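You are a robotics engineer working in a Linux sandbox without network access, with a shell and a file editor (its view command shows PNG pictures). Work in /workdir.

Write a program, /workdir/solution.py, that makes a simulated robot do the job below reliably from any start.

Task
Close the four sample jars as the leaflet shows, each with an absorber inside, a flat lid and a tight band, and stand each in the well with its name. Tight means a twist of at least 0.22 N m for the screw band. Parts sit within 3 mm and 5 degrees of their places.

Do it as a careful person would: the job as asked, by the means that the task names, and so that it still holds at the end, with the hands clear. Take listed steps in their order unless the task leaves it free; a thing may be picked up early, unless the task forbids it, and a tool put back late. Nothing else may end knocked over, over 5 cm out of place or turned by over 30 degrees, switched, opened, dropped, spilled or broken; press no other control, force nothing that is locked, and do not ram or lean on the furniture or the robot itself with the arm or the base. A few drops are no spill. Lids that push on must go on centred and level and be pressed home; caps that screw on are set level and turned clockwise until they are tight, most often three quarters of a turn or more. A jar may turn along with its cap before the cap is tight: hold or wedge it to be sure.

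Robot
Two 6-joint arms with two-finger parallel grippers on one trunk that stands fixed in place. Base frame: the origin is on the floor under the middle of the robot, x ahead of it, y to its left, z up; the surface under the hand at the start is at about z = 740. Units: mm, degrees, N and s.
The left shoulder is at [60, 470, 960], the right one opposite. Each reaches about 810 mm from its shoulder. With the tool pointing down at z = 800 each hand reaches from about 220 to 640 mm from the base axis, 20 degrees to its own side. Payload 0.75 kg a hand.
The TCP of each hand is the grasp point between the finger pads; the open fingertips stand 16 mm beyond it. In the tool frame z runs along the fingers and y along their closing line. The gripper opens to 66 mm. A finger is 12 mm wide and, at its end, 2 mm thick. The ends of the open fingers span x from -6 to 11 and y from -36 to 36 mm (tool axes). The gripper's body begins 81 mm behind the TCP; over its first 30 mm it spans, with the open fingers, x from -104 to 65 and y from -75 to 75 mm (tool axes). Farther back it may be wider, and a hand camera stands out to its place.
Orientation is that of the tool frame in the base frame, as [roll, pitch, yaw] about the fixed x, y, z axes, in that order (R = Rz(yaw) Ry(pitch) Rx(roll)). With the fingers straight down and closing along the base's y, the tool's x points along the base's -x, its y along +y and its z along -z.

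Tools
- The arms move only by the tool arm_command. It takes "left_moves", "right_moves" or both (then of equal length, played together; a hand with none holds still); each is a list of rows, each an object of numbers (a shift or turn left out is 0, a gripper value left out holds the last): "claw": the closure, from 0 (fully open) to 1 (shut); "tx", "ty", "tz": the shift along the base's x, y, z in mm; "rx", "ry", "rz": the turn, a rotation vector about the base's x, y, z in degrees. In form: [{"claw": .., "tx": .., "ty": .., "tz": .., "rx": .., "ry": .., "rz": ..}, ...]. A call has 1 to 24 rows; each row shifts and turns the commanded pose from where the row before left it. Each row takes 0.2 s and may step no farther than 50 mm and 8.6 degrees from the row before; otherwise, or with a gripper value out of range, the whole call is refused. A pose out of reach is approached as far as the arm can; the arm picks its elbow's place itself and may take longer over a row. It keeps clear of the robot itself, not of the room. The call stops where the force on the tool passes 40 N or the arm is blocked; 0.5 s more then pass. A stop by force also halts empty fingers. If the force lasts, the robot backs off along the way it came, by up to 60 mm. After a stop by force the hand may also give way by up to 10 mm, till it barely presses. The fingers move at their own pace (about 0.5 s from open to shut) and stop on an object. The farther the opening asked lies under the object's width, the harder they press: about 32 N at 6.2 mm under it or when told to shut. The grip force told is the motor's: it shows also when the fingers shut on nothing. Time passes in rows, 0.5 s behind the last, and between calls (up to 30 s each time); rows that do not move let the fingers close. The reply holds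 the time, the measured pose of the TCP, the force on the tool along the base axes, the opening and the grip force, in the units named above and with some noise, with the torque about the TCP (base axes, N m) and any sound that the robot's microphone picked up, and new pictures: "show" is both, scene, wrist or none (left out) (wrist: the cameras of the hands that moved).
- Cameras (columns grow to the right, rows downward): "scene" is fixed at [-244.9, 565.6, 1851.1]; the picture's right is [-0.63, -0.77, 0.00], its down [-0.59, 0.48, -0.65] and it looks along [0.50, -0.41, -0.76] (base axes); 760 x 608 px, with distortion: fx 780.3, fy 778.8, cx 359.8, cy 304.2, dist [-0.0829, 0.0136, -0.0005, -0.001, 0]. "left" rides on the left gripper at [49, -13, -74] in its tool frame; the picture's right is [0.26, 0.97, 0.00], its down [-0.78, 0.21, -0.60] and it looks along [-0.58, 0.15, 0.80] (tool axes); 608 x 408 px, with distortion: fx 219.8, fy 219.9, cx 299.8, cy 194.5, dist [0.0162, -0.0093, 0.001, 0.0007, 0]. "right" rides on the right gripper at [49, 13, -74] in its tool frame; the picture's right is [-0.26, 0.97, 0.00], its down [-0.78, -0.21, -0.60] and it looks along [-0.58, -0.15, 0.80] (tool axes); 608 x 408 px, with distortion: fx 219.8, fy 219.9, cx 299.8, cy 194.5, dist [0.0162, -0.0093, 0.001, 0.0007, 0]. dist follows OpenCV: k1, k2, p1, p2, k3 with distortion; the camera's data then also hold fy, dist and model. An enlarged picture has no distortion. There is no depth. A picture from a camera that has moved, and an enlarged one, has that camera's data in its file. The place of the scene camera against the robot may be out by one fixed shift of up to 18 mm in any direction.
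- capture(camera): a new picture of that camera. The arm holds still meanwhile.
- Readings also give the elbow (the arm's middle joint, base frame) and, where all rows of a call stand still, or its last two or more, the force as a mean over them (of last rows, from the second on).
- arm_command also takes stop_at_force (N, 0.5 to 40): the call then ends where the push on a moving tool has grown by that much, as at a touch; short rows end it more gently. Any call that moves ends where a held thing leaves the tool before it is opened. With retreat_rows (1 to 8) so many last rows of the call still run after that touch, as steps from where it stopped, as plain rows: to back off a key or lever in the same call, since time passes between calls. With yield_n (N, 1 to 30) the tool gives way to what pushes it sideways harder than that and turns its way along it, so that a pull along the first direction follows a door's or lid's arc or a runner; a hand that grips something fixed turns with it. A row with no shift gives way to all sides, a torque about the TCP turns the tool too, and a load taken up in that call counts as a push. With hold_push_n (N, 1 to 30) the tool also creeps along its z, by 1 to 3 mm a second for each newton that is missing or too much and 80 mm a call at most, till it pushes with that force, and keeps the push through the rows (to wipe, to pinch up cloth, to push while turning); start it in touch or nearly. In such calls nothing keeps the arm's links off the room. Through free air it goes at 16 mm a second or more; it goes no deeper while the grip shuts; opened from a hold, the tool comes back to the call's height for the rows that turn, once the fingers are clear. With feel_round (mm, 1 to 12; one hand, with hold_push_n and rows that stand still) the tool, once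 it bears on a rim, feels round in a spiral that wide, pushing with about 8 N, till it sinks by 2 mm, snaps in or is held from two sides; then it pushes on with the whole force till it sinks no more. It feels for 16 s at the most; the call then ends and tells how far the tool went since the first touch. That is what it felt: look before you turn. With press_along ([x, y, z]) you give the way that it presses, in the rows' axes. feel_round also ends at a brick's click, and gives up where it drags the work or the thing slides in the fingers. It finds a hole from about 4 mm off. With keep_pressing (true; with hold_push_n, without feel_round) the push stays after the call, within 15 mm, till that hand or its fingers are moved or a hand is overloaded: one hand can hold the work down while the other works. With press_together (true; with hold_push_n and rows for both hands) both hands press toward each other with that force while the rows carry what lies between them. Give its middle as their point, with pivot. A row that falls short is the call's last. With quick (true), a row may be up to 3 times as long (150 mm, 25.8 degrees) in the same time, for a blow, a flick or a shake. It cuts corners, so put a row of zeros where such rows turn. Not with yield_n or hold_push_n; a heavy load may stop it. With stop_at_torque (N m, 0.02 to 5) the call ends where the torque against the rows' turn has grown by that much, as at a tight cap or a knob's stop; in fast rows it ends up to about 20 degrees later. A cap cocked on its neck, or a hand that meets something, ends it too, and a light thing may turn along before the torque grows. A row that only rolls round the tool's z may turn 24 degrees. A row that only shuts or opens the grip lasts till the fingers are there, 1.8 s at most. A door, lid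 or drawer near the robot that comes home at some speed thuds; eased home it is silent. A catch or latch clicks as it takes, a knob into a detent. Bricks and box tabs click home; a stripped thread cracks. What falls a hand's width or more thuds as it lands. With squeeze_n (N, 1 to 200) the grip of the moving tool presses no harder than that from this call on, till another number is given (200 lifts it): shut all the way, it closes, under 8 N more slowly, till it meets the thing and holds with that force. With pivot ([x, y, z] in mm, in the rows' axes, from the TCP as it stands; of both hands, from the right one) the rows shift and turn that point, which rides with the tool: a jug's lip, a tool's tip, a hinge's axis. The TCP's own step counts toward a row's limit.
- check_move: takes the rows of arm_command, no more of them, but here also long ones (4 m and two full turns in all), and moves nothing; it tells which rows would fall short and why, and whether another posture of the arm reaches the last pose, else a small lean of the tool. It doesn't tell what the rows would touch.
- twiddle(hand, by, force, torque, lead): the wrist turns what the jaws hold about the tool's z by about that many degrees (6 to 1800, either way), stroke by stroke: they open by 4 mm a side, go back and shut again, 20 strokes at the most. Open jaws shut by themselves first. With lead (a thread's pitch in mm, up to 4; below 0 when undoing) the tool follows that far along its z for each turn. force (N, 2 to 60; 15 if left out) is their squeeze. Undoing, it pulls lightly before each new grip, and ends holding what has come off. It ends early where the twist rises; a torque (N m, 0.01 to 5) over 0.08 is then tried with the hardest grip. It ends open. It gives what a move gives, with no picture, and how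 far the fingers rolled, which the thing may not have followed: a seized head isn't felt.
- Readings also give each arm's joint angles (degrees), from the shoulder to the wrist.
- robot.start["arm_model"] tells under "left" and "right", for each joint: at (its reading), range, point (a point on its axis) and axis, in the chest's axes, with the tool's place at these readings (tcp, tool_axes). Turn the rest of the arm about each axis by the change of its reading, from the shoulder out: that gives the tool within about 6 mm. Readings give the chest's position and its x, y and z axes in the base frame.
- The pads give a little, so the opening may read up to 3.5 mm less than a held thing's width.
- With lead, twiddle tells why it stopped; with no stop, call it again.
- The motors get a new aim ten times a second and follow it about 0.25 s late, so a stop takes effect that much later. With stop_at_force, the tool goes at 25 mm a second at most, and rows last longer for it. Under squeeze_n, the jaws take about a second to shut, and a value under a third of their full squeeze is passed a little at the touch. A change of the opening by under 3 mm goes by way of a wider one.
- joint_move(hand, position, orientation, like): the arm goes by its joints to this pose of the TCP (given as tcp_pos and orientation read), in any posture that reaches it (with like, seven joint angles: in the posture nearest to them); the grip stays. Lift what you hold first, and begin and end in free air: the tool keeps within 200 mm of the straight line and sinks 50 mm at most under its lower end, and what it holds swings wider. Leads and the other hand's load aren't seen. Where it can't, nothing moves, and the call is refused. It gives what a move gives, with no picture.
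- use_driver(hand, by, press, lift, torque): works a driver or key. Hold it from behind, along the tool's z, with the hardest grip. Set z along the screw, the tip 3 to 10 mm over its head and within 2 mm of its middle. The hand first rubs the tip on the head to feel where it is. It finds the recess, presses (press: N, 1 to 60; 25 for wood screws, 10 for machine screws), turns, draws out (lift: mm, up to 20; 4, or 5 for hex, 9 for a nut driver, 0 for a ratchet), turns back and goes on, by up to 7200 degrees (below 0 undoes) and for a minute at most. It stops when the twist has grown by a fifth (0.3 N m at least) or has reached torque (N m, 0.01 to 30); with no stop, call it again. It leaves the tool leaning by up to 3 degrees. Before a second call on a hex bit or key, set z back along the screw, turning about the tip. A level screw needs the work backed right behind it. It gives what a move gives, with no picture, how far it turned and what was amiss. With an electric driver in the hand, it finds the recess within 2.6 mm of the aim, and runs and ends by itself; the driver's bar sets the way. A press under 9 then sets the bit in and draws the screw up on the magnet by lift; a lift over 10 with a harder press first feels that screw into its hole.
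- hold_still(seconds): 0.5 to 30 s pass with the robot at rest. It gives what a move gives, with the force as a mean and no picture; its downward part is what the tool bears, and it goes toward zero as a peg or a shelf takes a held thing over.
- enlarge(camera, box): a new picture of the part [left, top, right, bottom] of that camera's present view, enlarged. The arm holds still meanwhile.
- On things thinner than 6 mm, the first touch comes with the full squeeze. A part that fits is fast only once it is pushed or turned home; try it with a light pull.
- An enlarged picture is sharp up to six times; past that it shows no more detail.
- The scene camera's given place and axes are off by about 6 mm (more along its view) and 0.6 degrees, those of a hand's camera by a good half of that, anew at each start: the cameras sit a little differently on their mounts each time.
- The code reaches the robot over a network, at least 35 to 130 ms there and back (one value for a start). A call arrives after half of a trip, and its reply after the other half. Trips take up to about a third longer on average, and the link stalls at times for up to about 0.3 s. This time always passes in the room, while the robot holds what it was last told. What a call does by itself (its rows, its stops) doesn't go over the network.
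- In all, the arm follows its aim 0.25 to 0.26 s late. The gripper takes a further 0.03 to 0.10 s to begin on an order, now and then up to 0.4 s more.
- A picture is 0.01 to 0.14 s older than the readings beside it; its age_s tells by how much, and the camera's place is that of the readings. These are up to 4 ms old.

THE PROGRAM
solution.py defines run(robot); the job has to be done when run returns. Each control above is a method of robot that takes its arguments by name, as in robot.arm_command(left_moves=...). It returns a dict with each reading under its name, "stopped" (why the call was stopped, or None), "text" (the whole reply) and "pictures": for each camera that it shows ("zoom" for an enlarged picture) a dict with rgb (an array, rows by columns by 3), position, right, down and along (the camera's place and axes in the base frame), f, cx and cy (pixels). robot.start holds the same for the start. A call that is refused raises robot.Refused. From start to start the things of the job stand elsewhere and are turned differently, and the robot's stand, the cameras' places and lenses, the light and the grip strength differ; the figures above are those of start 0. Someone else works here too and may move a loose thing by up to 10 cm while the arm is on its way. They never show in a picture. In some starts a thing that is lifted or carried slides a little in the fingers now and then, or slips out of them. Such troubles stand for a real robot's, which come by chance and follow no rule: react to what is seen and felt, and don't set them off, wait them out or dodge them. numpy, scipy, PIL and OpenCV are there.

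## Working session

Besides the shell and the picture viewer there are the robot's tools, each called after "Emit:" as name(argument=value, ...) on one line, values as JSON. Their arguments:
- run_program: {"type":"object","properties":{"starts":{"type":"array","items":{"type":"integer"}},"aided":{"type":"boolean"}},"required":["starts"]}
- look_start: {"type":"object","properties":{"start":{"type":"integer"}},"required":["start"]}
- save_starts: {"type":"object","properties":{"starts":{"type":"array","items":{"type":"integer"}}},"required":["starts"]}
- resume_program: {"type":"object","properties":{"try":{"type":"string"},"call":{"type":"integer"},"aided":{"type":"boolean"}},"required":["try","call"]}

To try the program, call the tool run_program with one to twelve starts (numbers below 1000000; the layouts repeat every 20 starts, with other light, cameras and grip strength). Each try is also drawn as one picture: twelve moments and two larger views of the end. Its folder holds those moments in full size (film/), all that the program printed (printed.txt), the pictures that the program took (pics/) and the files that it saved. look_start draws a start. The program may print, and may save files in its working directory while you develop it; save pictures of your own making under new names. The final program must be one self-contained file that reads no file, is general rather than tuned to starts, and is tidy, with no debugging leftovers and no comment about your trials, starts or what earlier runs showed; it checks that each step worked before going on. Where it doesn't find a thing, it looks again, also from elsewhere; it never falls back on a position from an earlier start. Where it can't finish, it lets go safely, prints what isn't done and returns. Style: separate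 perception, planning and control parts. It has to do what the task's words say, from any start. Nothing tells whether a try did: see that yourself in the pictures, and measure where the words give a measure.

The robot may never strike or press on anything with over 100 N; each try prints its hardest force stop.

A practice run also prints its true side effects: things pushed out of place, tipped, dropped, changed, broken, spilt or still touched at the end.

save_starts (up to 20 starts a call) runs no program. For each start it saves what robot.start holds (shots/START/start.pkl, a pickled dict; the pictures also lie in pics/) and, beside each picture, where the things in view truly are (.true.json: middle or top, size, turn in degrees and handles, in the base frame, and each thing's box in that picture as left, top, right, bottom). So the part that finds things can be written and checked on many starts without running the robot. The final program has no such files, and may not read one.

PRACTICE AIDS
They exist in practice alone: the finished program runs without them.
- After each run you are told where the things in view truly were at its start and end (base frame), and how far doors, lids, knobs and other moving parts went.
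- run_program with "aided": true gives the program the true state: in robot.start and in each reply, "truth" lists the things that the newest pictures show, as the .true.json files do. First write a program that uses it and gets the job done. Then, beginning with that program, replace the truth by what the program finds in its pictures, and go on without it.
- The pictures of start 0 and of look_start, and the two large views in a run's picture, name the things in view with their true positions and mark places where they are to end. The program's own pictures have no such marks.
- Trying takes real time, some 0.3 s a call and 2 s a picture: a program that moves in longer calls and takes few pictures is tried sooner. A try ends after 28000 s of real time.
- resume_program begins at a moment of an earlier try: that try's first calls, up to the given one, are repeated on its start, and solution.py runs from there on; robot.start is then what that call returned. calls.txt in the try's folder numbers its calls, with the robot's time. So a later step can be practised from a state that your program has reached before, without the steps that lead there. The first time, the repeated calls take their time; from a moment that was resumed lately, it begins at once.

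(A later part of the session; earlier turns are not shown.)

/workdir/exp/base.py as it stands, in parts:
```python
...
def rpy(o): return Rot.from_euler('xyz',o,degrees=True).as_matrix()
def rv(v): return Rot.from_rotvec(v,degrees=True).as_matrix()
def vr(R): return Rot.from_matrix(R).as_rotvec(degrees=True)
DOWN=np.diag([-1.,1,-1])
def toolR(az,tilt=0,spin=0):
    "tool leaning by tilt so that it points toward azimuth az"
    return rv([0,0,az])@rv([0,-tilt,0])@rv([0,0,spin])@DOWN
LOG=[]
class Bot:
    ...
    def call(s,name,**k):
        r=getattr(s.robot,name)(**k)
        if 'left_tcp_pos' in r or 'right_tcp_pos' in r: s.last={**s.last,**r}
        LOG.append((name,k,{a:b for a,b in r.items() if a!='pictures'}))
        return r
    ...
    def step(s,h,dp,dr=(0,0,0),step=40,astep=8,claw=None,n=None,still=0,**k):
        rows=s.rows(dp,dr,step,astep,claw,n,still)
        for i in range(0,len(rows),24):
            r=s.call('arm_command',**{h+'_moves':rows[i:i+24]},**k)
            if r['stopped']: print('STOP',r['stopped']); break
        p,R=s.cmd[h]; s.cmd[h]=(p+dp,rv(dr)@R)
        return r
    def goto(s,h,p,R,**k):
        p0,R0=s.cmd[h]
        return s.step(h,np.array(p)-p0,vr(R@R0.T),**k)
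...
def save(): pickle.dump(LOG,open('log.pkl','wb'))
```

```bash
cd /workdir; ls runs/004_start5 runs/004_start5/pics; head -75 runs/004_start5/printed.txt | cut -c1-170 | awk 'NR<4 || NR>20'
```

```text
runs/004_start5:
calls.txt
film
film.png
log.pkl
pics
printed.txt
solution.py

runs/004_start5/pics:
000_left.json
000_left.png
000_right.json
000_right.png
000_scene.json
000_scene.png
070_left.json
070_left.png
071_zoom.json
071_zoom.png
/workdir/runs/004_start5 ['.link', 'solution.py', 'printed.txt', 'pics'] True
go t 2.4 cmd [450. 300. 950.] err [-4.4  4.8 -0.2] [ 0.8  0.  -0.1] F [-13.9, 6.0, -1.0] [0.09, 0.36, -0.01] [23.5, 14.6, 0.0, 91.9, -0.7, 73.9, 3.6]
t: 2.4
chest position: [0.1, 0.0, 960.2]
chest axes: [[1.0, 0.0, 0.0], [0.0, 1.0, 0.0], [0.0, 0.0, 1.0]]
dict_keys(['stopped', 'text', 't', 'left_tcp_pos', 'left_orientation', 'left_ft_force', 'left_ft_torque', 'left_width', 'left_gripper_force', 'left_joint angles', 'left_e
zero t 3.1 cmd [450. 300. 950.] err [-3.6  3.2 -0.2] [ 0.8  0.  -0.2] F [-12.3, 6.7, -1.2] [0.08, 0.35, 0.0] [23.7, 14.9, 0.0, 91.7, -0.7, 73.8, 3.7]
zero t 3.9 cmd [450. 300. 950.] err [-3.4  3.1  0. ] [ 0.7 -0.1 -0.2] F [-12.6, 6.9, -1.8] [0.09, 0.4, -0.01] [23.7, 14.9, 0.0, 91.6, -0.7, 73.8, 3.7]
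zero t 4.6 cmd [450. 300. 950.] err [-3.2  3.   0.1] [ 0.7 -0.1 -0.2] F [-10.7, 6.5, -0.7] [0.08, 0.33, -0.03] [23.7, 14.9, 0.0, 91.6, -0.7, 73.8, 3.7]
ax0 1 t 5.4 cmd [451. 300. 950.] err [-3.5  2.4  0.2] [ 0.7 -0.1 -0.2] F [-14.9, 6.9, -3.5] [-0.05, 0.05, 0.0] [23.7, 15.0, 0.0, 91.4, -0.8, 73.8, 3.7]
ax0 1 t 6.1 cmd [452. 300. 950.] err [-3.7  2.3 -0.4] [ 0.7 -0.1 -0.2] F [-13.4, 6.3, -3.4] [-0.03, 0.12, -0.03] [23.7, 15.1, 0.0, 91.3, -0.8, 73.8, 3.7]
ax0 1 t 6.9 cmd [453. 300. 950.] err [-3.   1.6  0.1] [ 0.6 -0.3 -0.2] F [-14.7, 7.3, -3.2] [-0.15, -0.15, -0.01] [23.7, 15.3, 0.0, 90.9, -0.8, 73.8, 3.7]
ax0 1 t 7.6 cmd [454. 300. 950.] err [-3.8  1.5  0.2] [ 0.6 -0.3 -0.2] F [-14.5, 6.4, -3.7] [-0.14, -0.19, 0.02] [23.7, 15.3, 0.0, 90.8, -0.8, 73.8, 3.7]
ax0 1 t 8.4 cmd [455. 300. 950.] err [-3.6  1.   0.4] [ 0.6 -0.4 -0.2] F [-15.1, 7.9, -4.3] [-0.2, -0.24, -0.01] [23.7, 15.5, 0.0, 90.5, -0.8, 73.9, 3.7]
ax0 1 t 9.1 cmd [456. 300. 950.] err [-3.3  0.5 -0.7] [ 0.6 -0.3 -0.2] F [-15.0, 5.8, -3.1] [-0.17, -0.29, 0.02] [23.7, 15.9, 0.0, 90.2, -0.8, 73.9, 3.7]
ax0 -1 t 9.9 cmd [455. 300. 950.] err [-2.1  0.5 -0.6] [ 0.6 -0.3 -0.2] F [-13.2, 5.3, -4.2] [-0.22, -0.29, 0.02] [23.7, 15.9, 0.0, 90.2, -0.8, 73.9, 3.7]
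ax0 -1 t 10.6 cmd [454. 300. 950.] err [-1.   0.4 -0.5] [ 0.6 -0.3 -0.2] F [-6.5, 3.8, -1.1] [-0.16, -0.2, 0.0] [23.7, 15.9, 0.0, 90.1, -0.8, 73.9, 3.7]
ax0 -1 t 11.4 cmd [453. 300. 950.] err [ 0.   0.4 -0.5] [ 0.6 -0.3 -0.2] F [-1.1, -0.1, 0.1] [-0.18, -0.3, -0.04] [23.7, 15.9, 0.0, 90.1, -0.8, 73.9, 3.7]
ax0 -1 t 12.1 cmd [452. 300. 950.] err [ 0.9  0.4 -0.6] [ 0.6 -0.3 -0.2] F [4.6, -1.8, 1.2] [-0.16, -0.16, -0.05] [23.7, 15.9, 0.0, 90.1, -0.8, 74.0, 3.7]
ax0 -1 t 12.9 cmd [451. 300. 950.] err [ 1.7  0.3 -0.7] [ 0.6 -0.3 -0.2] F [8.2, -2.9, 2.5] [-0.11, -0.06, -0.03] [23.7, 15.9, 0.0, 90.2, -0.8, 74.0, 3.7]
ax0 -1 t 13.6 cmd [450. 300. 950.] err [ 0.9  0.1 -2.1] [ 0.9  0.  -0.2] F [9.9, -3.2, 3.9] [0.03, 0.2, -0.02] [23.8, 15.9, 0.0, 90.5, -0.8, 74.0, 3.8]
ax0 -1 t 14.4 cmd [449. 300. 950.] err [ 1.   0.4 -3. ] [ 0.9  0.1 -0.2] F [10.3, -3.5, 4.3] [0.13, 0.38, -0.03] [23.8, 15.9, 0.0, 90.7, -0.8, 73.9, 3.8]
ax0 -1 t 15.1 cmd [448. 300. 950.] err [ 1.   0.8 -4. ] [ 1.   0.3 -0.2] F [12.7, -4.5, 3.9] [0.1, 0.24, -0.02] [23.9, 15.9, 0.0, 90.9, -0.8, 73.9, 3.9]
ax0 5 t 15.9 cmd [453. 300. 950.] err [-3.7  0.7 -3.6] [ 0.9  0.2 -0.2] F [-11.7, 4.2, -4.7] [-0.12, -0.07, 0.0] [23.9, 15.9, 0.0, 90.8, -0.8, 73.9, 3.9]
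ax0 5 t 16.6 cmd [458. 300. 950.] err [-4.2  0.3 -0.4] [ 0.7 -0.4 -0.1] F [-15.9, 6.4, -4.1] [-0.2, -0.34, 0.04] [23.7, 16.1, 0.0, 89.9, -0.8, 74.0, 3.7]
ax0 -5 t 17.4 cmd [453. 300. 950.] err [ 1.   0.9 -0.7] [ 0.8 -0.3 -0.1] F [8.6, -3.3, 3.5] [0.03, 0.19, 0.0] [23.6, 16.2, 0.0, 89.8, -0.8, 74.1, 3.6]
ax0 -5 t 18.1 cmd [448. 300. 950.] err [ 1.3  0.7 -6.1] [ 1.   0.5 -0.2] F [13.4, -4.0, 2.0] [0.11, 0.35, 0.03] [23.9, 16.1, 0.0, 90.9, -0.8, 73.9, 3.9]
ax1 1 t 18.9 cmd [448. 301. 950.] err [ 0.2  0.2 -7.3] [ 1.1  0.7 -0.2] F [13.5, -6.0, 3.0] [0.07, 0.36, 0.01] [23.9, 16.1, 0.0, 91.2, -0.8, 73.8, 3.9]
ax1 1 t 19.6 cmd [448. 302. 950.] err [-0.1 -0.7 -7.6] [ 1.1  0.7 -0.2] F [14.2, -6.5, 1.1] [0.02, 0.2, 0.0] [23.9, 16.1, 0.0, 91.2, -0.8, 73.8, 3.9]
ax1 1 t 20.4 cmd [448. 303. 950.] err [-0.2 -1.1 -7.7] [ 1.1  0.8 -0.1] F [14.1, -7.3, 1.9] [0.04, 0.22, 0.07] [23.8, 16.1, 0.0, 91.3, -0.8, 73.8, 3.9]
ax1 1 t 21.1 cmd [448. 304. 950.] err [-0.2 -1.7 -7.7] [ 1.1  0.8 -0.1] F [14.1, -6.7, 2.3] [0.08, 0.26, 0.05] [23.7, 16.1, 0.0, 91.3, -0.8, 73.8, 3.8]
ax1 1 t 21.9 cmd [448. 305. 950.] err [-0.7 -1.4 -8.6] [ 1.2  0.9 -0.1] F [15.2, -8.0, 2.4] [0.1, 0.36, 0.05] [23.6, 16.1, 0.0, 91.6, -0.8, 73.7, 3.7]
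ax1 1 t 22.6 cmd [448. 306. 950.] err [-0.5 -1.  -9. ] [ 1.2  0.9 -0.1] F [14.6, -6.5, 0.3] [0.11, 0.34, 0.03] [23.4, 16.0, 0.0, 91.6, -0.8, 73.7, 3.5]
ax1 -1 t 23.4 cmd [448. 305. 950.] err [-0.5  0.  -9. ] [ 1.2  0.9 -0.1] F [15.0, -6.7, 0.4] [0.11, 0.38, -0.02] [23.4, 16.0, 0.0, 91.7, -0.8, 73.7, 3.5]
ax1 -1 t 24.1 cmd [448. 304. 950.] err [-0.6  1.1 -9. ] [ 1.2  0.9 -0.1] F [11.8, -4.8, 0.3] [0.08, 0.33, 0.02] [23.4, 16.0, 0.0, 91.7, -0.8, 73.7, 3.5]
ax1 -1 t 24.9 cmd [448. 303. 950.] err [-0.8  1.7 -9. ] [ 1.2  0.9 -0.2] F [6.5, -2.6, -1.6] [0.01, 0.16, 0.02] [23.5, 16.0, 0.0, 91.7, -0.8, 73.7, 3.5]
ax1 -1 t 25.6 cmd [448. 302. 950.] err [-1.2  1.2 -9. ] [ 1.3  0.8 -0.2] F [7.9, -3.3, -2.0] [0.05, 0.21, 0.0] [23.7, 16.0, 0.0, 91.7, -0.8, 73.7, 3.7]
ax1 -1 t 26.4 cmd [448. 301. 950.] err [-1.4  1.8 -8.9] [ 1.3  0.8 -0.2] F [6.3, -2.9, -1.6] [0.03, 0.09, -0.02] [23.8, 16.0, 0.0, 91.7, -0.8, 73.6, 3.8]
ax1 -1 t 27.1 cmd [448. 300. 950.] err [-2.   2.  -8.5] [ 1.3  0.8 -0.2] F [0.7, 0.3, -3.8] [-0.04, -0.03, -0.01] [23.9, 15.9, 0.0, 91.7, -0.8, 73.6, 3.9]
ax1 -1 t 27.9 cmd [448. 299. 950.] err [-2.2  2.2 -8.2] [ 1.3  0.8 -0.2] F [-1.1, 1.1, -5.1] [-0.1, -0.11, -0.04] [24.0, 15.9, 0.0, 91.7, -0.8, 73.7, 4.0]
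ax1 -1 t 28.6 cmd [448. 298. 950.] err [-2.3  2.1 -8.1] [ 1.2  0.7 -0.2] F [-6.3, 3.7, -6.4] [-0.17, -0.27, -0.02] [24.1, 15.9, 0.0, 91.6, -0.8, 73.7, 4.1]
ax1 5 t 29.4 cmd [448. 303. 950.] err [-1.4 -1.2 -7.8] [ 1.2  0.7 -0.1] F [4.4, -3.2, -1.4] [-0.03, 0.1, 0.02] [23.9, 15.9, 0.0, 91.6, -0.8, 73.7, 4.0]
ax1 5 t 30.1 cmd [448. 308. 950.] err [-0.3 -1.8 -8.3] [ 1.2  0.9 -0.1] F [14.7, -7.2, 1.1] [0.12, 0.36, 0.06] [23.3, 15.9, 0.0, 91.7, -0.8, 73.7, 3.3]
ax1 -5 t 30.9 cmd [448. 303. 950.] err [-1.1  1.5 -8.9] [ 1.3  0.8 -0.2] F [4.8, -0.1, -3.8] [-0.03, -0.01, 0.0] [23.5, 15.9, 0.0, 91.9, -0.8, 73.5, 3.5]
ax1 -5 t 31.6 cmd [448. 298. 950.] err [-2.8  2.7 -8.6] [ 1.2  0.7 -0.2] F [-4.8, 2.6, -5.6] [-0.02, 0.0, -0.01] [24.1, 15.9, 0.0, 91.8, -0.8, 73.5, 4.1]
ax2 1 t 32.4 cmd [448. 298. 951.] err [-2.5  2.  -8.6] [ 1.2  0.6 -0.2] F [-3.4, 1.8, -4.3] [-0.18, -0.26, 0.0] [24.2, 15.9, 0.0, 91.7, -0.8, 73.6, 4.2]
ax2 1 t 33.1 cmd [448. 298. 952.] err [-3.   1.6 -9.2] [ 1.3  0.8 -0.2] F [-6.5, 3.9, -7.5] [-0.2, -0.29, -0.02] [24.2, 15.8, 0.0, 91.6, -0.8, 73.9, 4.2]
ax2 1 t 33.9 cmd [448. 298. 953.] err [-3.1  1.6 -9.8] [ 1.3  0.8 -0.2] F [-5.5, 2.7, -6.2] [-0.17, -0.31, -0.01] [24.3, 15.8, 0.0, 91.5, -0.8, 74.0, 4.2]
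ax2 1 t 34.6 cmd [448. 298. 954.] err [ -3.7   1.8 -10.1] [ 1.3  0.9 -0.2] F [-5.5, 3.2, -8.0] [-0.2, -0.33, -0.01] [24.3, 15.8, 0.0, 91.4, -0.8, 74.2, 4.2]
ax2 1 t 35.4 cmd [448. 298. 955.] err [ -3.4   1.9 -10.3] [ 1.4  1.1 -0.2] F [-3.7, 2.6, -8.8] [-0.17, -0.33, 0.0] [24.3, 15.8, 0.0, 91.3, -0.8, 74.5, 4.2]
ax2 1 t 36.1 cmd [448. 298. 956.] err [ -2.8   1.6 -10. ] [ 1.3  0.9 -0.2] F [-4.5, 1.8, -7.0] [-0.14, -0.34, -0.02] [24.3, 15.8, 0.0, 91.0, -0.8, 74.6, 4.2]
ax2 -1 t 36.9 cmd [448. 298. 955.] err [-2.7  1.5 -8.7] [ 1.3  0.9 -0.2] F [-3.9, 1.8, -5.1] [-0.05, 0.0, -0.01] [24.3, 15.8, 0.0, 91.0, -0.8, 74.6, 4.2]
ax2 -1 t 37.6 cmd [448. 298. 954.] err [-2.5  1.4 -7.5] [ 1.3  0.9 -0.2] F [2.5, -1.4, -1.1] [0.05, 0.27, 0.0] [24.3, 15.8, 0.0, 91.0, -0.8, 74.6, 4.2]
ax2 -1 t 38.4 cmd [448. 298. 953.] err [-1.8  1.  -6.3] [ 1.2  0.6 -0.2] F [5.3, -2.2, 0.4] [0.12, 0.32, 0.0] [24.3, 15.8, 0.0, 90.9, -0.8, 74.4, 4.2]
ax2 -1 t 39.1 cmd [448. 298. 952.] err [-1.4  0.9 -5.2] [ 1.2  0.5 -0.2] F [2.5, -1.6, 0.3] [0.15, 0.34, 0.03] [24.3, 15.8, 0.0, 90.9, -0.8, 74.3, 4.2]
ax2 -1 t 39.9 cmd [448. 298. 951.] err [-1.3  0.9 -4.2] [ 1.2  0.5 -0.2] F [1.8, -1.5, 0.2] [0.15, 0.33, 0.01] [24.3, 15.7, 0.0, 90.9, -0.8, 74.3, 4.2]
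ax2 -1 t 40.6 cmd [448. 298. 950.] err [-0.8  0.8 -3.2] [ 1.1  0.3 -0.2] F [4.4, -1.6, 0.4] [0.17, 0.36, 0.0] [24.3, 15.7, 0.0, 90.9, -0.8, 74.1, 4.2]
ax2 -1 t 41.4 cmd [448. 298. 949.] err [-0.4  0.6 -2.2] [ 0.9  0.2 -0.2] F [6.7, -3.4, 2.9] [0.14, 0.35, 0.0] [24.3, 15.7, 0.0, 91.0, -0.8, 73.9, 4.2]
```

```bash
cd /workdir; cat >> exp/base.py <<'E'
class Kin:
    def __init__(s,start,h):
        m=start['arm_model'][h]; idx=[0,1,3,4,5,6]
        c=np.array([0,0,960.])
        s.q0=np.array(m['at'])[idx]; s.pt=np.array(m['point'])[idx]+c; s.ax=np.array(m['axis'])[idx]
        s.ax/=np.linalg.norm(s.ax,axis=1)[:,None]
        s.p0=np.array(m['tcp'])+c; s.R0=Rot.from_matrix(np.array(m['tool_axes']).T).as_matrix(); s.rng=np.array(m['range'])[idx]
    def fk(s,q,jac=False):
        R=np.eye(3); t=np.zeros(3); A=[];P=[]
        for a,p,d in zip(s.ax,s.pt,q-s.q0):
            A.append(R@a);P.append(R@p+t)
            Rj=rv(a*d); t=t+R@(p-Rj@p); R=R@Rj
        p=R@s.p0+t
        if jac:
            A=np.array(A);P=np.array(P)
            return p,R@s.R0,np.vstack([np.cross(A,p-P).T*np.pi/180,A.T])
        return p,R@s.R0
    def ik(s,p,R,q):
        q=np.array(q,float)
        for i in range(50):
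            p1,R1,J=s.fk(q,True); e=np.r_[p-p1,vr(R@R1.T)]
            if np.abs(e).max()<1e-4: break
            d=np.linalg.solve(J.T@J+1e-4*np.eye(6),J.T@e); q+=d*min(1,15/np.abs(d).max())
        return q
def jq(r,h): return np.array(r[h+'_joint angles'])[[0,1,3,4,5,6]]
E
cat > tmp/an1.py <<'E'
exec(open('/workdir/exp/base.py').read())
st=pickle.load(open('shots/5/start.pkl','rb')); L=pickle.load(open('runs/004_start5/log.pkl','rb'))
h='left';K=Kin(st,h); p=np.array(st[h+'_tcp_pos']);R=rpy(st[h+'_orientation'])
np.set_printoptions(precision=2)
qp=jq(st,h)
for n,k,r in L:
    if n!='arm_command': continue
    for row in k['left_moves']:
        p=p+[row.get(a,0) for a in('tx','ty','tz')]; R=rv([row.get(a,0) for a in('rx','ry','rz')])@R
    q=jq(r,h); qc=K.ik(p,R,q); qm=K.ik(np.array(r[h+'_tcp_pos']),rpy(r[h+'_orientation']),q)
    print('cmd-meas',qc-qm,'moved',qm-qp,'chk',np.abs(qm-q).max().round(2)); qp=qm
E
python tmp/an1.py
```

```text
cmd-meas [ 0.04  0.86 -1.3   0.71  0.1  -0.06] moved [ 52.12  12.21  -1.29  -0.71 -12.53  32.17] chk 0.13
cmd-meas [-0.12  0.61 -0.94  0.71 -0.01 -0.12] moved [ 0.16  0.25 -0.37  0.    0.12  0.05] chk 0.08
cmd-meas [-0.12  0.64 -0.95  0.71  0.06 -0.12] moved [ 0.   -0.03  0.01 -0.01 -0.08  0.01] chk 0.07
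cmd-meas [-0.13  0.61 -0.88  0.71  0.03 -0.12] moved [ 0.    0.04 -0.07  0.    0.04  0.  ] chk 0.07
cmd-meas [-0.22  0.68 -0.97  0.72  0.14 -0.22] moved [ 0.04  0.09 -0.16 -0.01 -0.04  0.04] chk 0.08
cmd-meas [-0.24  0.68 -1.08  0.72  0.26 -0.24] moved [-0.03  0.17 -0.14 -0.   -0.04 -0.03] chk 0.08
cmd-meas [-0.29  0.66 -0.96  0.73  0.36 -0.3 ] moved [ 0.    0.18 -0.37 -0.01 -0.01  0.  ] chk 0.07
cmd-meas [-0.35  0.8  -1.14  0.73  0.4  -0.35] moved [ 0.    0.04 -0.07  0.    0.04  0.  ] chk 0.07
cmd-meas [-0.4   0.8  -1.11  0.74  0.47 -0.41] moved [-0.    0.16 -0.28 -0.01  0.02  0.  ] chk 0.09
cmd-meas [-0.44  0.59 -1.03  0.73  0.49 -0.45] moved [-0.01  0.38 -0.34  0.01  0.06 -0.01] chk 0.07
cmd-meas [-0.38  0.4  -0.71  0.73  0.37 -0.38] moved [-0.01  0.03 -0.06  0.    0.03 -0.01] chk 0.07
cmd-meas [-0.33  0.21 -0.41  0.73  0.26 -0.34] moved [ 0.01  0.02 -0.05  0.    0.03  0.01] chk 0.07
cmd-meas [-0.28  0.04 -0.16  0.73  0.18 -0.28] moved [0. 0. 0. 0. 0. 0.] chk 0.07
cmd-meas [-0.23 -0.12  0.05  0.73  0.12 -0.24] moved [ 0.01 -0.01  0.04 -0.   -0.03  0.01] chk 0.09
cmd-meas [-0.2  -0.26  0.25  0.73  0.07 -0.21] moved [ 0.02 -0.02  0.05 -0.   -0.03  0.02] chk 0.12
cmd-meas [-0.3  -0.48  0.29  0.81 -0.16 -0.33] moved [ 0.16  0.05  0.21 -0.08  0.15  0.18] chk 0.09
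cmd-meas [-0.26 -0.59  0.27  0.8  -0.13 -0.28] moved [ 0.01 -0.06  0.27  0.01 -0.11  0.01] chk 0.07
cmd-meas [-0.2  -0.74  0.29  0.79 -0.2  -0.22] moved [-0.   -0.01  0.22  0.01 -0.01 -0.  ] chk 0.06
cmd-meas [-0.47  0.13 -0.91  0.8   0.23 -0.49] moved [-0.   -0.03 -0.04 -0.01 -0.03  0.  ] chk 0.07
cmd-meas [-0.56  0.74 -1.19  0.84  0.5  -0.69] moved [-0.18  0.23 -0.98 -0.04  0.15 -0.07] chk 0.07
cmd-meas [-0.21 -0.17  0.11  0.83  0.01 -0.34] moved [-0.09  0.07 -0.04  0.01  0.07 -0.09] chk 0.09
cmd-meas [-0.19 -1.04  0.32  0.78 -0.13 -0.21] moved [ 0.25  0.03  1.04  0.05 -0.27  0.14] chk 0.07
cmd-meas [-0.31 -1.09  0.14  0.77 -0.11 -0.32] moved [-0.01 -0.03  0.28  0.01 -0.06 -0.01] chk 0.08
cmd-meas [-0.44 -1.12  0.13  0.77 -0.06 -0.45] moved [ 0.   -0.04  0.12 -0.   -0.08  0.01] chk 0.1
cmd-meas [-0.49 -1.2   0.23  0.76 -0.18 -0.6 ] moved [-0.07  0.01  0.01  0.01  0.08  0.02] chk 0.05
cmd-meas [-0.57 -1.24  0.29  0.76 -0.2  -0.68] moved [-0.05 -0.03  0.04 -0.   -0.01 -0.05] chk 0.04
cmd-meas [-0.55 -1.32  0.21  0.75 -0.25 -0.66] moved [-0.14  0.    0.18  0.01  0.01 -0.14] chk 0.09
cmd-meas [-0.49 -1.34  0.17  0.75 -0.17 -0.61] moved [-0.18 -0.04  0.15 -0.01 -0.1  -0.18] chk 0.06
cmd-meas [-0.37 -1.27  0.07  0.75 -0.14 -0.48] moved [ 0. -0.  0. -0. -0.  0.] chk 0.05
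cmd-meas [-0.24 -1.18 -0.07  0.75 -0.1  -0.35] moved [-0.01 -0.02  0.04 -0.   -0.01 -0.01] chk 0.05
cmd-meas [-0.17 -1.1  -0.19  0.76 -0.06 -0.19] moved [ 0.06 -0.01  0.01 -0.   -0.   -0.04] chk 0.07
cmd-meas [-0.31 -1.01 -0.32  0.86  0.07 -0.35] moved [ 0.26 -0.02  0.02 -0.1  -0.1   0.29] chk 0.13
cmd-meas [-0.24 -0.93 -0.42  0.86  0.09 -0.28] moved [ 0.06 -0.01 -0.01  0.    0.02  0.06] chk 0.06
cmd-meas [-0.25 -0.79 -0.54  0.85  0.07 -0.29] moved [ 0.13 -0.06  0.01  0.    0.05  0.13] chk 0.05
cmd-meas [-0.23 -0.73 -0.58  0.85  0.04 -0.27] moved [ 0.11  0.01 -0.07  0.    0.07  0.11] chk 0.05
cmd-meas [-0.26 -0.65 -0.67  0.86  0.16 -0.3 ] moved [ 0.14 -0.   -0.02 -0.   -0.08  0.15] chk 0.08
cmd-meas [-0.62 -1.02 -0.06  0.86 -0.08 -0.76] moved [-0.26  0.01 -0.07 -0.    0.06 -0.16] chk 0.06
cmd-meas [-0.59 -1.33  0.29  0.76 -0.2  -0.7 ] moved [-0.65 -0.05  0.17  0.1  -0.04 -0.68] chk 0.05
cmd-meas [-0.26 -1.   -0.32  0.86  0.06 -0.31] moved [ 0.3   0.03  0.08 -0.1  -0.1   0.23] chk 0.07
cmd-meas [-0.21 -0.55 -0.92  0.86  0.31 -0.25] moved [ 0.56 -0.08  0.06  0.01 -0.07  0.56] chk 0.1
cmd-meas [-0.28 -0.58 -0.86  0.86  0.39 -0.33] moved [ 0.07 -0.02 -0.17 -0.01  0.09  0.07] chk 0.09
cmd-meas [-0.35 -0.69 -0.83  0.85  0.26 -0.39] moved [ 0.07  0.05 -0.15  0.02  0.3   0.06] chk 0.06
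cmd-meas [-0.36 -0.7  -0.93  0.85  0.37 -0.39] moved [ 0.01 -0.04 -0.02  0.    0.06  0.  ] chk 0.07
cmd-meas [-0.36 -0.66 -1.05  0.84  0.35 -0.39] moved [ 0.01 -0.09 -0.    0.01  0.19  0.  ] chk 0.14
cmd-meas [-0.33 -0.84 -0.83  0.82  0.11 -0.35] moved [-0.04  0.12 -0.34  0.02  0.42 -0.05] chk 0.1
cmd-meas [-0.34 -0.81 -0.81  0.84  0.26 -0.36] moved [ 0.01 -0.08 -0.15 -0.01  0.03  0.01] chk 0.05
cmd-meas [-0.34 -0.77 -0.61  0.84  0.02 -0.37] moved [ 0.01  0.01 -0.07  0.    0.06  0.01] chk 0.04
cmd-meas [-0.35 -0.75 -0.41  0.84 -0.21 -0.37] moved [ 0.    0.03 -0.08  0.    0.05  0.  ] chk 0.1
cmd-meas [-0.37 -0.64 -0.32  0.86 -0.1  -0.4 ] moved [ 0.02 -0.06  0.04 -0.02 -0.28  0.03] chk 0.06
cmd-meas [-0.36 -0.59 -0.17  0.87 -0.2  -0.39] moved [-0.01  0.   -0.03 -0.01 -0.08 -0.  ] chk 0.06
cmd-meas [-0.35 -0.55 -0.03  0.87 -0.38 -0.39] moved [-0.01  0.02 -0.02 -0.    0.01 -0.01] chk 0.08
cmd-meas [-0.34 -0.47  0.04  0.88 -0.34 -0.39] moved [-0.01 -0.04  0.05 -0.02 -0.22 -0.  ] chk 0.08
cmd-meas [-0.31 -0.36  0.09  0.79 -0.29 -0.33] moved [-0.04 -0.05  0.07  0.09 -0.23 -0.06] chk 0.08
cmd-meas [-0.32 -0.31  0.2   0.8  -0.34 -0.34] moved [ 0.01  0.01  0.01 -0.01 -0.12  0.02] chk 0.07
cmd-meas [-0.35 -0.57 -0.41  0.88  0.21 -0.39] moved [ 0.03 -0.01  0.   -0.08  0.32  0.05] chk 0.08
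cmd-meas [-0.35 -0.86 -0.49  0.84  0.09 -0.37] moved [ 0.    0.04 -0.53  0.04  0.99 -0.02] chk 0.04
cmd-meas [-0.38 -0.56  0.12  0.88 -0.33 -0.41] moved [ 0.03 -0.05  0.01 -0.04 -0.46  0.04] chk 0.08
cmd-meas [-0.36 -0.37  0.42  0.82 -0.31 -0.39] moved [-0.02  0.08  0.3   0.06 -0.88 -0.03] chk 0.1
```

```bash
cd /workdir; cat >> exp/base.py <<'E'
def shot(b,h,box=None,tag=''):
    r=b.call('enlarge',camera=h,box=box) if box is not None else b.call('capture',camera=h)
    p=list(r['pictures'].values())[0]
    LOG.append(('pic',dict(tag=tag,cam=h,box=box),dict(p,state={a:c for a,c in b.last.items() if a not in('pictures','text')})))
    return p
E
cat > exp/e2.py <<'E'
def run(robot):
    b=Bot(robot); h='left'
    for h in('left','right'): b.cmd[h]=(b.cmd[h][0],DOWN)
    h='left'
    b.goto(h,[422,321,945],toolR(-20))
    b.goto(h,[422,321,860],toolR(-20),still=2)
    shot(b,h,tag='jar'); shot(b,h,[200,60,440,220],tag='jar')
    b.goto(h,[422,321,900],toolR(-20))
    b.goto(h,[590,362,900],toolR(0,20))
    b.goto(h,[590,362,820],toolR(0,20),still=2)
    shot(b,h,tag='sachet'); shot(b,h,[200,60,440,220],tag='sachet')
    b.goto(h,[500,300,900],toolR(-20))
    b.goto(h,[411,80,900],toolR(-45),still=2)
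    shot(b,h,tag='holder'); shot(b,h,[130,0,490,240],tag='holder')
    b.goto(h,[411,80,830],toolR(-45),still=2)
    shot(b,h,tag='holder'); shot(b,h,[130,0,490,240],tag='holder')
    b.goto(h,[300,400,950],toolR(0))
    h='right'
    b.goto(h,[514,-170,900],toolR(30))
    b.goto(h,[514,-170,820],toolR(30),still=2)
    shot(b,h,tag='lid'); shot(b,h,[160,60,400,220],tag='lid')
    b.goto(h,[514,-170,860],toolR(30))
    b.goto(h,[309,-337,860],toolR(30))
    b.goto(h,[309,-337,805],toolR(30),still=2)
    shot(b,h,tag='band'); shot(b,h,[160,60,400,220],tag='band')
    b.goto(h,[309,-337,900],toolR(30))
    for c in (0.2,0.5,1.0):
        r=b.step(h,[0,0,0],claw=c,still=2); print(c,r['right_width'])
        shot(b,h,tag='claw')
    save()
E
cat exp/base.py exp/e2.py > solution.py
cat > tmp/sheet.py <<'E'
import sys,glob
from PIL import Image, ImageDraw
def sheet(ims,cols=2,w=760,out='/workdir/tmp/a.png',labels=None):
    ims=[Image.open(i).convert('RGB') if isinstance(i,str) else (i if isinstance(i,Image.Image) else Image.fromarray(i)) for i in ims]
    ims=[i.resize((w,int(i.height*w/i.width)),Image.LANCZOS) if i.width!=w else i for i in ims]
    H=max(i.height for i in ims); rows=(len(ims)+cols-1)//cols
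    W=Image.new('RGB',(w*cols,H*rows)); D=ImageDraw.Draw(W)
    for k,i in enumerate(ims):
        W.paste(i,(w*(k%cols),H*(k//cols)))
        if labels: D.text((w*(k%cols)+3,H*(k//cols)+2),str(labels[k]),fill=(255,255,0))
    W.save(out)
if __name__=='__main__':
    sheet(sys.argv[3:],int(sys.argv[1]),int(sys.argv[2]),labels=[f.split('/')[-1] for f in sys.argv[3:]])
E
```

```text
(no output)
```

Emit:
run_program(starts=[1])

```text
start 1: the program ran to its end; ended at 28 s after 33 calls; force stops 0; side effects: none; picture: runs/005_start1/film.png
truly, at the start (base frame, mm): jar holder middle [411.0, 80.0, 753.0], turned 70.0 degrees; tomato jar middle [601.0, 176.0, 769.0], turned 54.0 degrees; small absorber sachet middle [592.0, 474.0, 760.0], turned -86.0 degrees; flat lid middle [514.0, -170.0, 766.0], turned -88.0 degrees; spinach jar middle [422.0, 321.0, 784.0], turned -116.0 degrees; small absorber sachet middle [596.0, 418.0, 760.0], turned -86.0 degrees; flat lid middle [603.0, -166.0, 766.0], turned -88.0 degrees; small absorber sachet middle [600.0, 362.0, 760.0], turned -86.0 degrees; flat lid middle [606.0, -255.0, 766.0], turned -88.0 degrees; beet jar middle [474.0, 520.0, 778.0], turned 27.0 degrees; small absorber sachet middle [604.0, 306.0, 760.0], turned -86.0 degrees; flat lid middle [610.0, -344.0, 766.0], turned -88.0 degrees; screw band middle [536.0, -300.0, 762.0], turned 95.0 degrees; screw band middle [595.0, -425.0, 747.0], turned 131.0 degrees; screw band middle [389.0, -173.0, 762.0], turned -165.0 degrees; screw band middle [309.0, -337.0, 747.0], turned 83.0 degrees
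truly, at the end (base frame, mm): jar holder middle [411.0, 80.0, 753.0], turned 70.0 degrees; tomato jar middle [601.0, 176.0, 769.0], turned 54.0 degrees; small absorber sachet middle [592.0, 474.0, 760.0], turned -86.0 degrees; flat lid middle [514.0, -170.0, 766.0], turned -88.0 degrees; spinach jar middle [422.0, 321.0, 784.0], turned -116.0 degrees; small absorber sachet middle [596.0, 418.0, 760.0], turned -86.0 degrees; flat lid middle [603.0, -166.0, 766.0], turned -88.0 degrees; pumpkin jar middle [315.0, 340.0, 769.0], turned -98.0 degrees; small absorber sachet middle [600.0, 362.0, 760.0], turned -86.0 degrees; flat lid middle [606.0, -255.0, 766.0], turned -88.0 degrees; beet jar middle [474.0, 520.0, 778.0], turned 27.0 degrees; small absorber sachet middle [604.0, 306.0, 760.0], turned -86.0 degrees; flat lid middle [610.0, -344.0, 766.0], turned -88.0 degrees; screw band middle [536.0, -300.0, 762.0], turned 95.0 degrees; screw band middle [595.0, -425.0, 747.0], turned 131.0 degrees; screw band middle [389.0, -173.0, 762.0], turned -165.0 degrees
0.2 53.1
0.5 33.0
1.0 0.0
```

```bash
cd /workdir; python tmp/sheet.py 2 760 $(ls runs/005*/pics/*.png | grep -v 000_ | head -6); cp tmp/a.png tmp/b.png;  python tmp/sheet.py 2 760 $(ls runs/005*/pics/*.png | grep -v 000_ | tail -7 | sed -n '1,5p;7p')
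```

```text
(no output)
```

View /workdir/tmp/b.png

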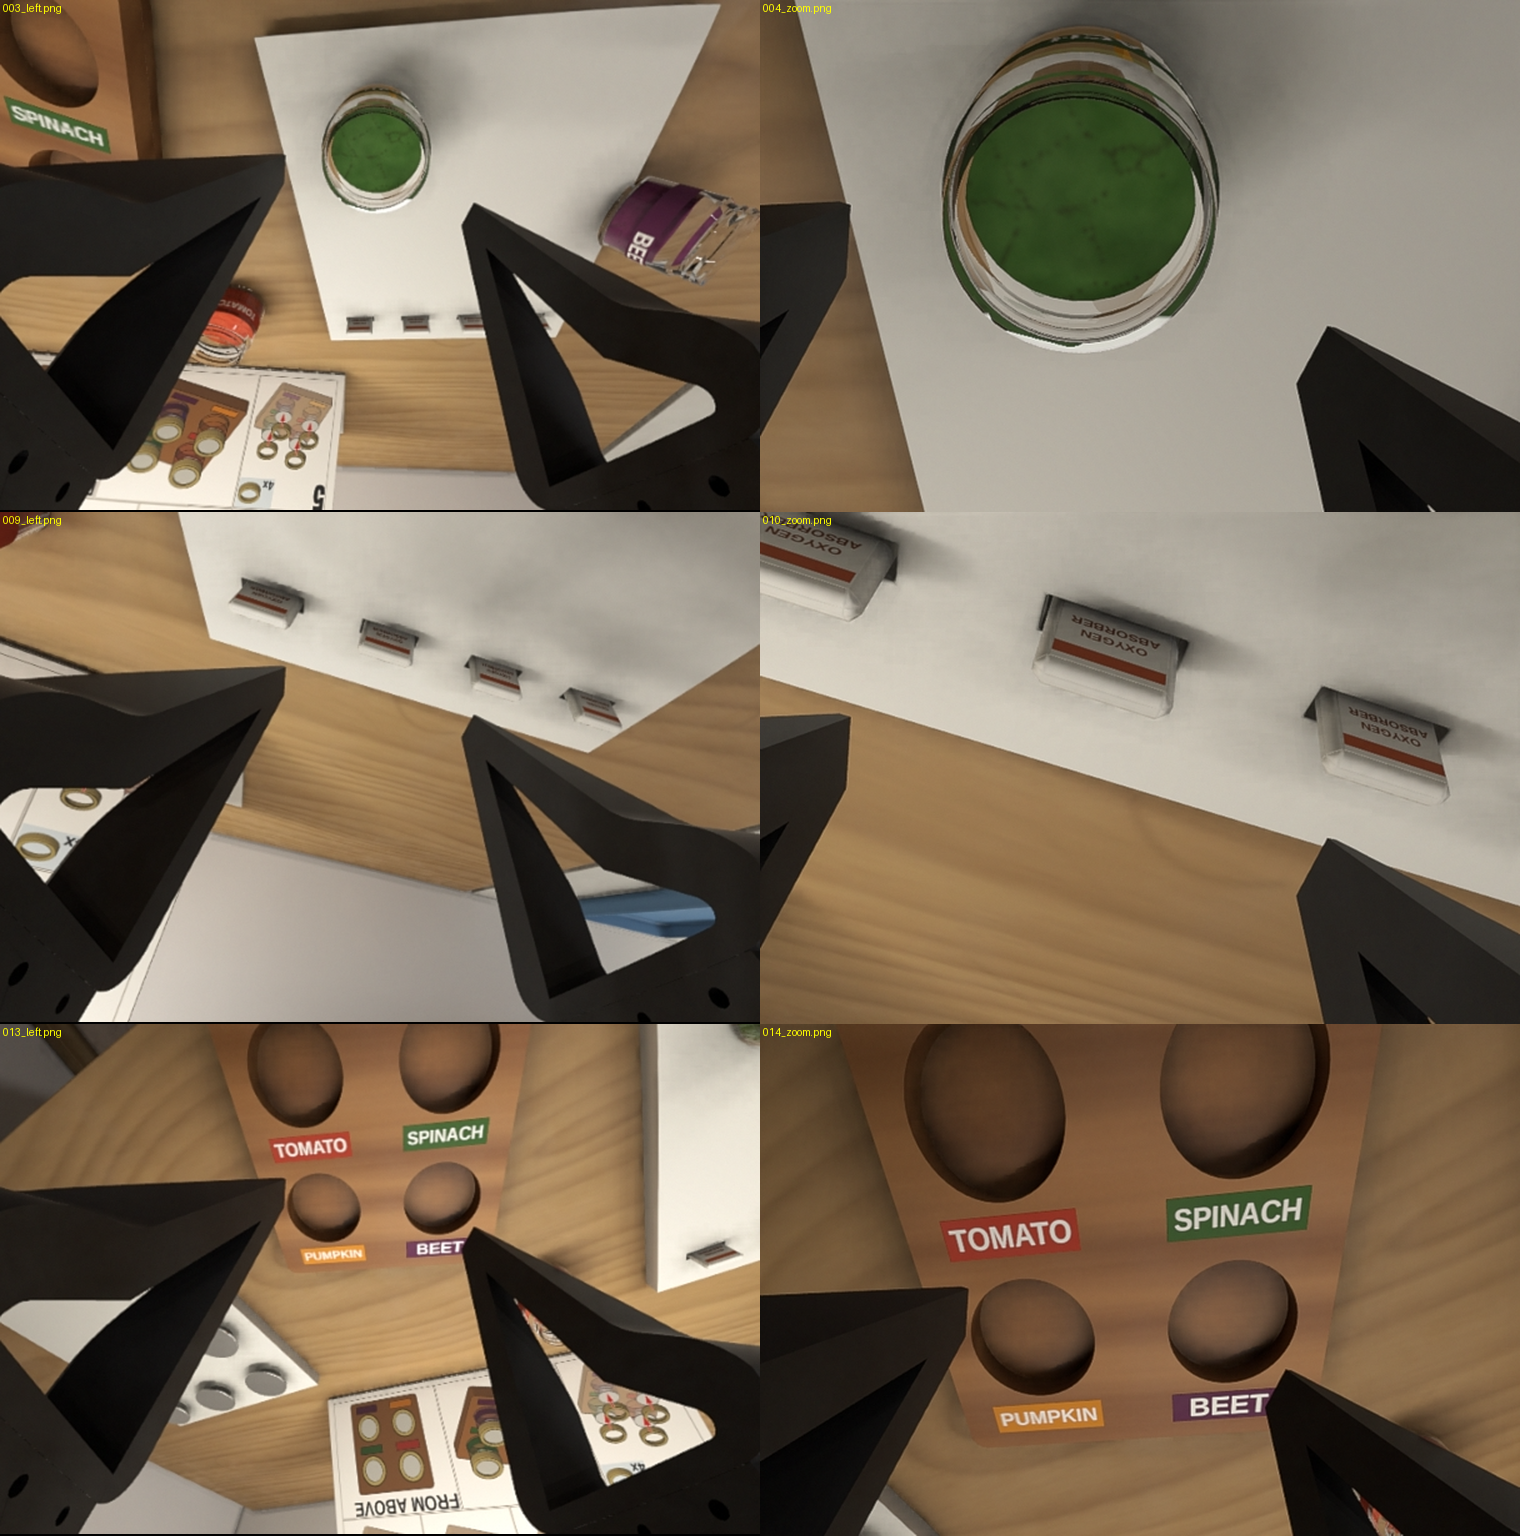

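View /workdir/tmp/a.png

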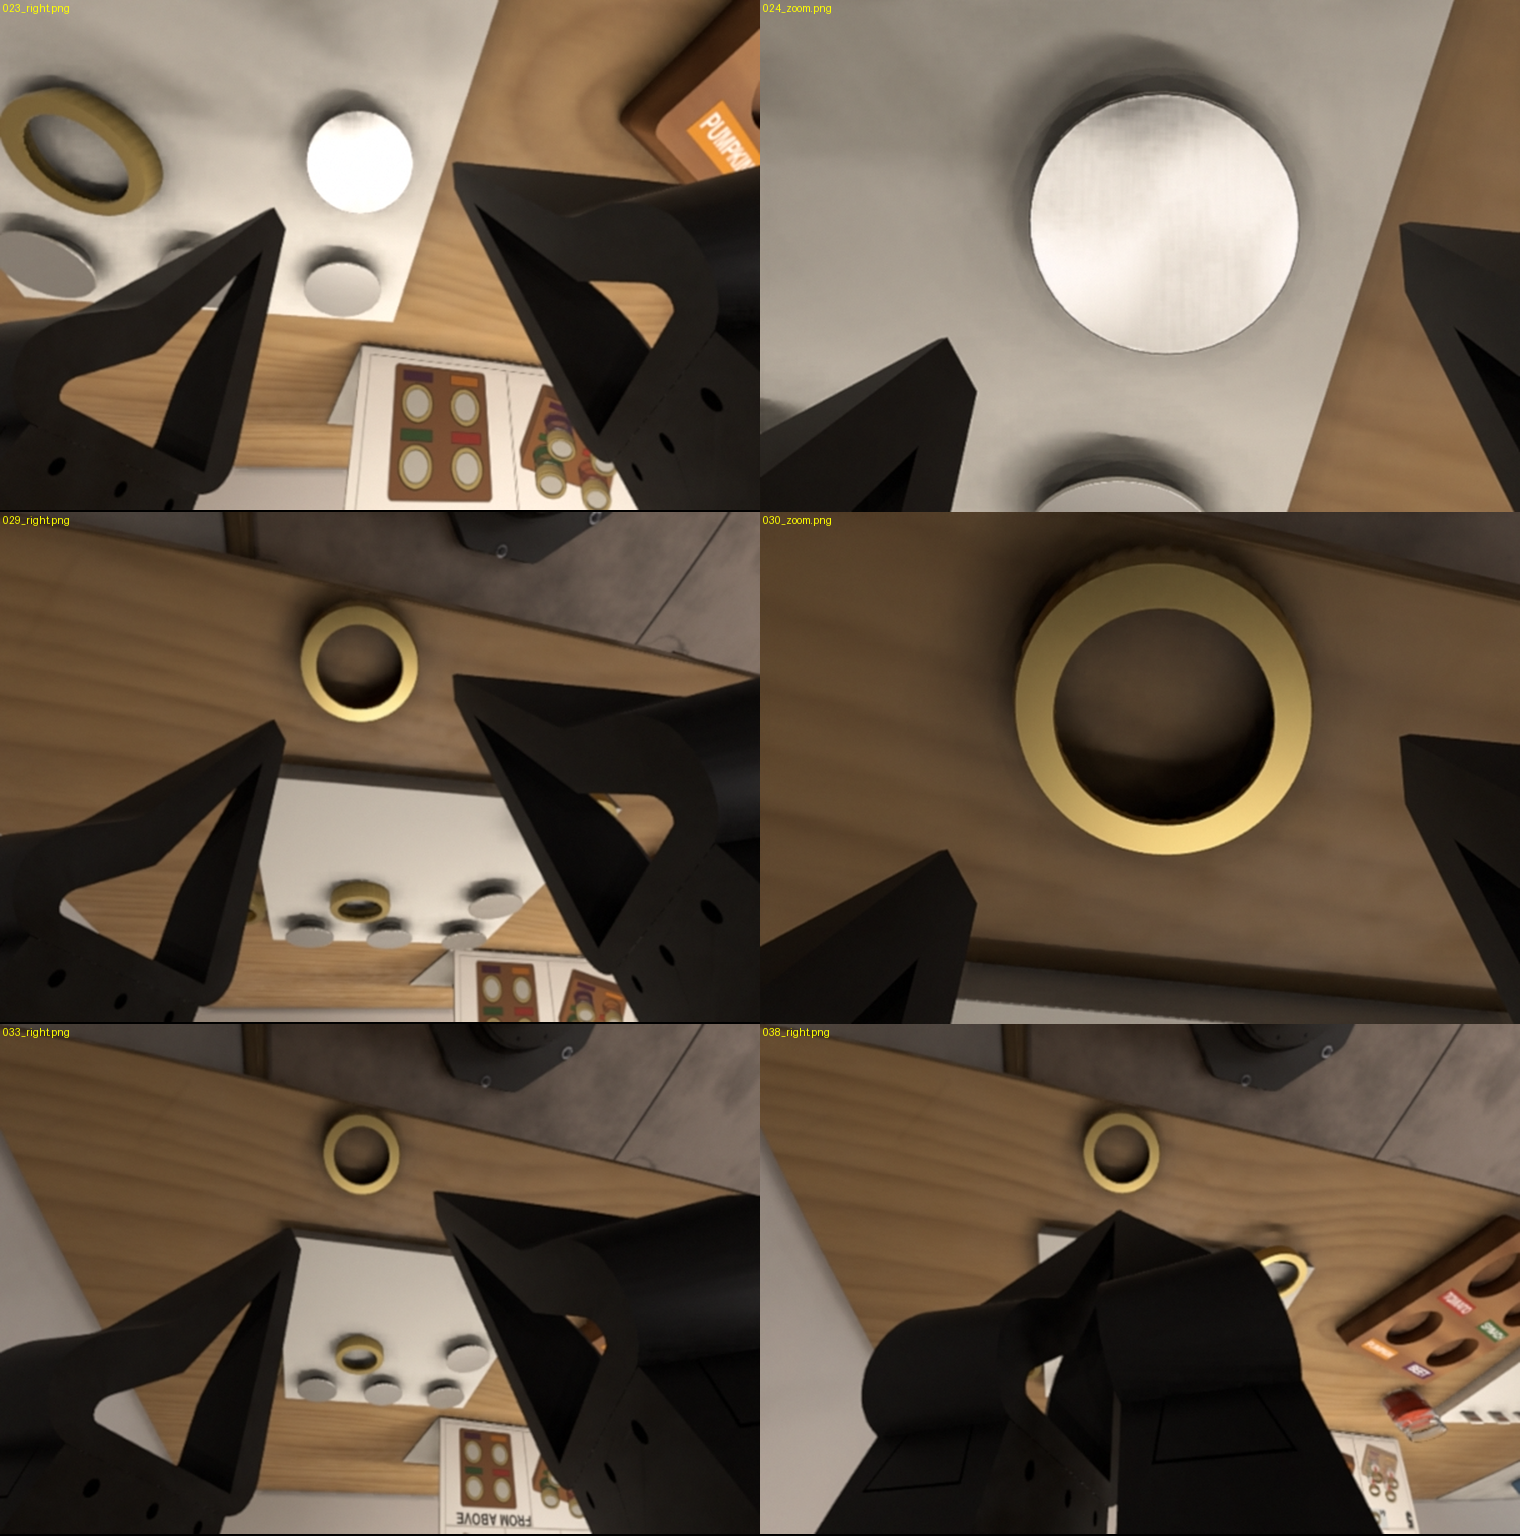

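```bash
cd /workdir; cat > exp/vis.py <<'E'
import cv2, json
from PIL import Image
class Cam:
    def __init__(s,p):
        s.rgb=p.get('rgb'); s.c=np.array(p['position'],float)
        s.R=Rot.from_matrix(np.array([p['right'],p['down'],p['along']],float).T).as_matrix()
        s.K=np.array([[p['f'],0,p['cx']],[0,p.get('fy',p['f']),p['cy']],[0,0,1.]]); s.dist=np.array(p.get('dist',np.zeros(5)),float)
    def proj(s,P):
        P=np.atleast_2d(P); return cv2.projectPoints(((P-s.c)@s.R).astype(float),np.zeros(3),np.zeros(3),s.K,s.dist)[0][:,0]
    def ray(s,uv):
        x=cv2.undistortPoints(np.atleast_2d(uv).astype(float)[:,None],s.K,s.dist)[:,0]
        return np.c_[x,np.ones(len(x))]@s.R.T
    def onz(s,uv,z):
        d=s.ray(uv); return s.c+d*((z-s.c[2])/d[:,2])[:,None]
    def rect(s,o,ex,ey,nx,ny):
        u,v=np.meshgrid(np.arange(nx),np.arange(ny)); P=o+u.reshape(-1,1)*ex+v.reshape(-1,1)*ey
        uv=s.proj(P).astype(np.float32).reshape(ny,nx,2)
        return cv2.remap(s.rgb,uv[...,0],uv[...,1],cv2.INTER_CUBIC)
def loadpic(f):
    p=json.load(open(f[:-4]+'.json')); p['rgb']=np.array(Image.open(f).convert('RGB')); return p
E
cat > tmp/an2.py <<'E'
exec(open('/workdir/exp/base.py').read());exec(open('/workdir/exp/vis.py').read())
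c=Cam(loadpic('runs/003_start5/pics/003_zoom.png'))
R=rv([0,0,-82]); s=0.25
im=c.rect(np.array([536,60,766.])-R[:,0]*125+R[:,1]*125,R[:,0]*s,-R[:,1]*s,1000,1000)
for i in range(0,1000,40):
    im[i,::4]=255; im[::4,i]=255
Image.fromarray(im).save('tmp/a.png')
E
python tmp/an2.py
```

```text
(no output)
```

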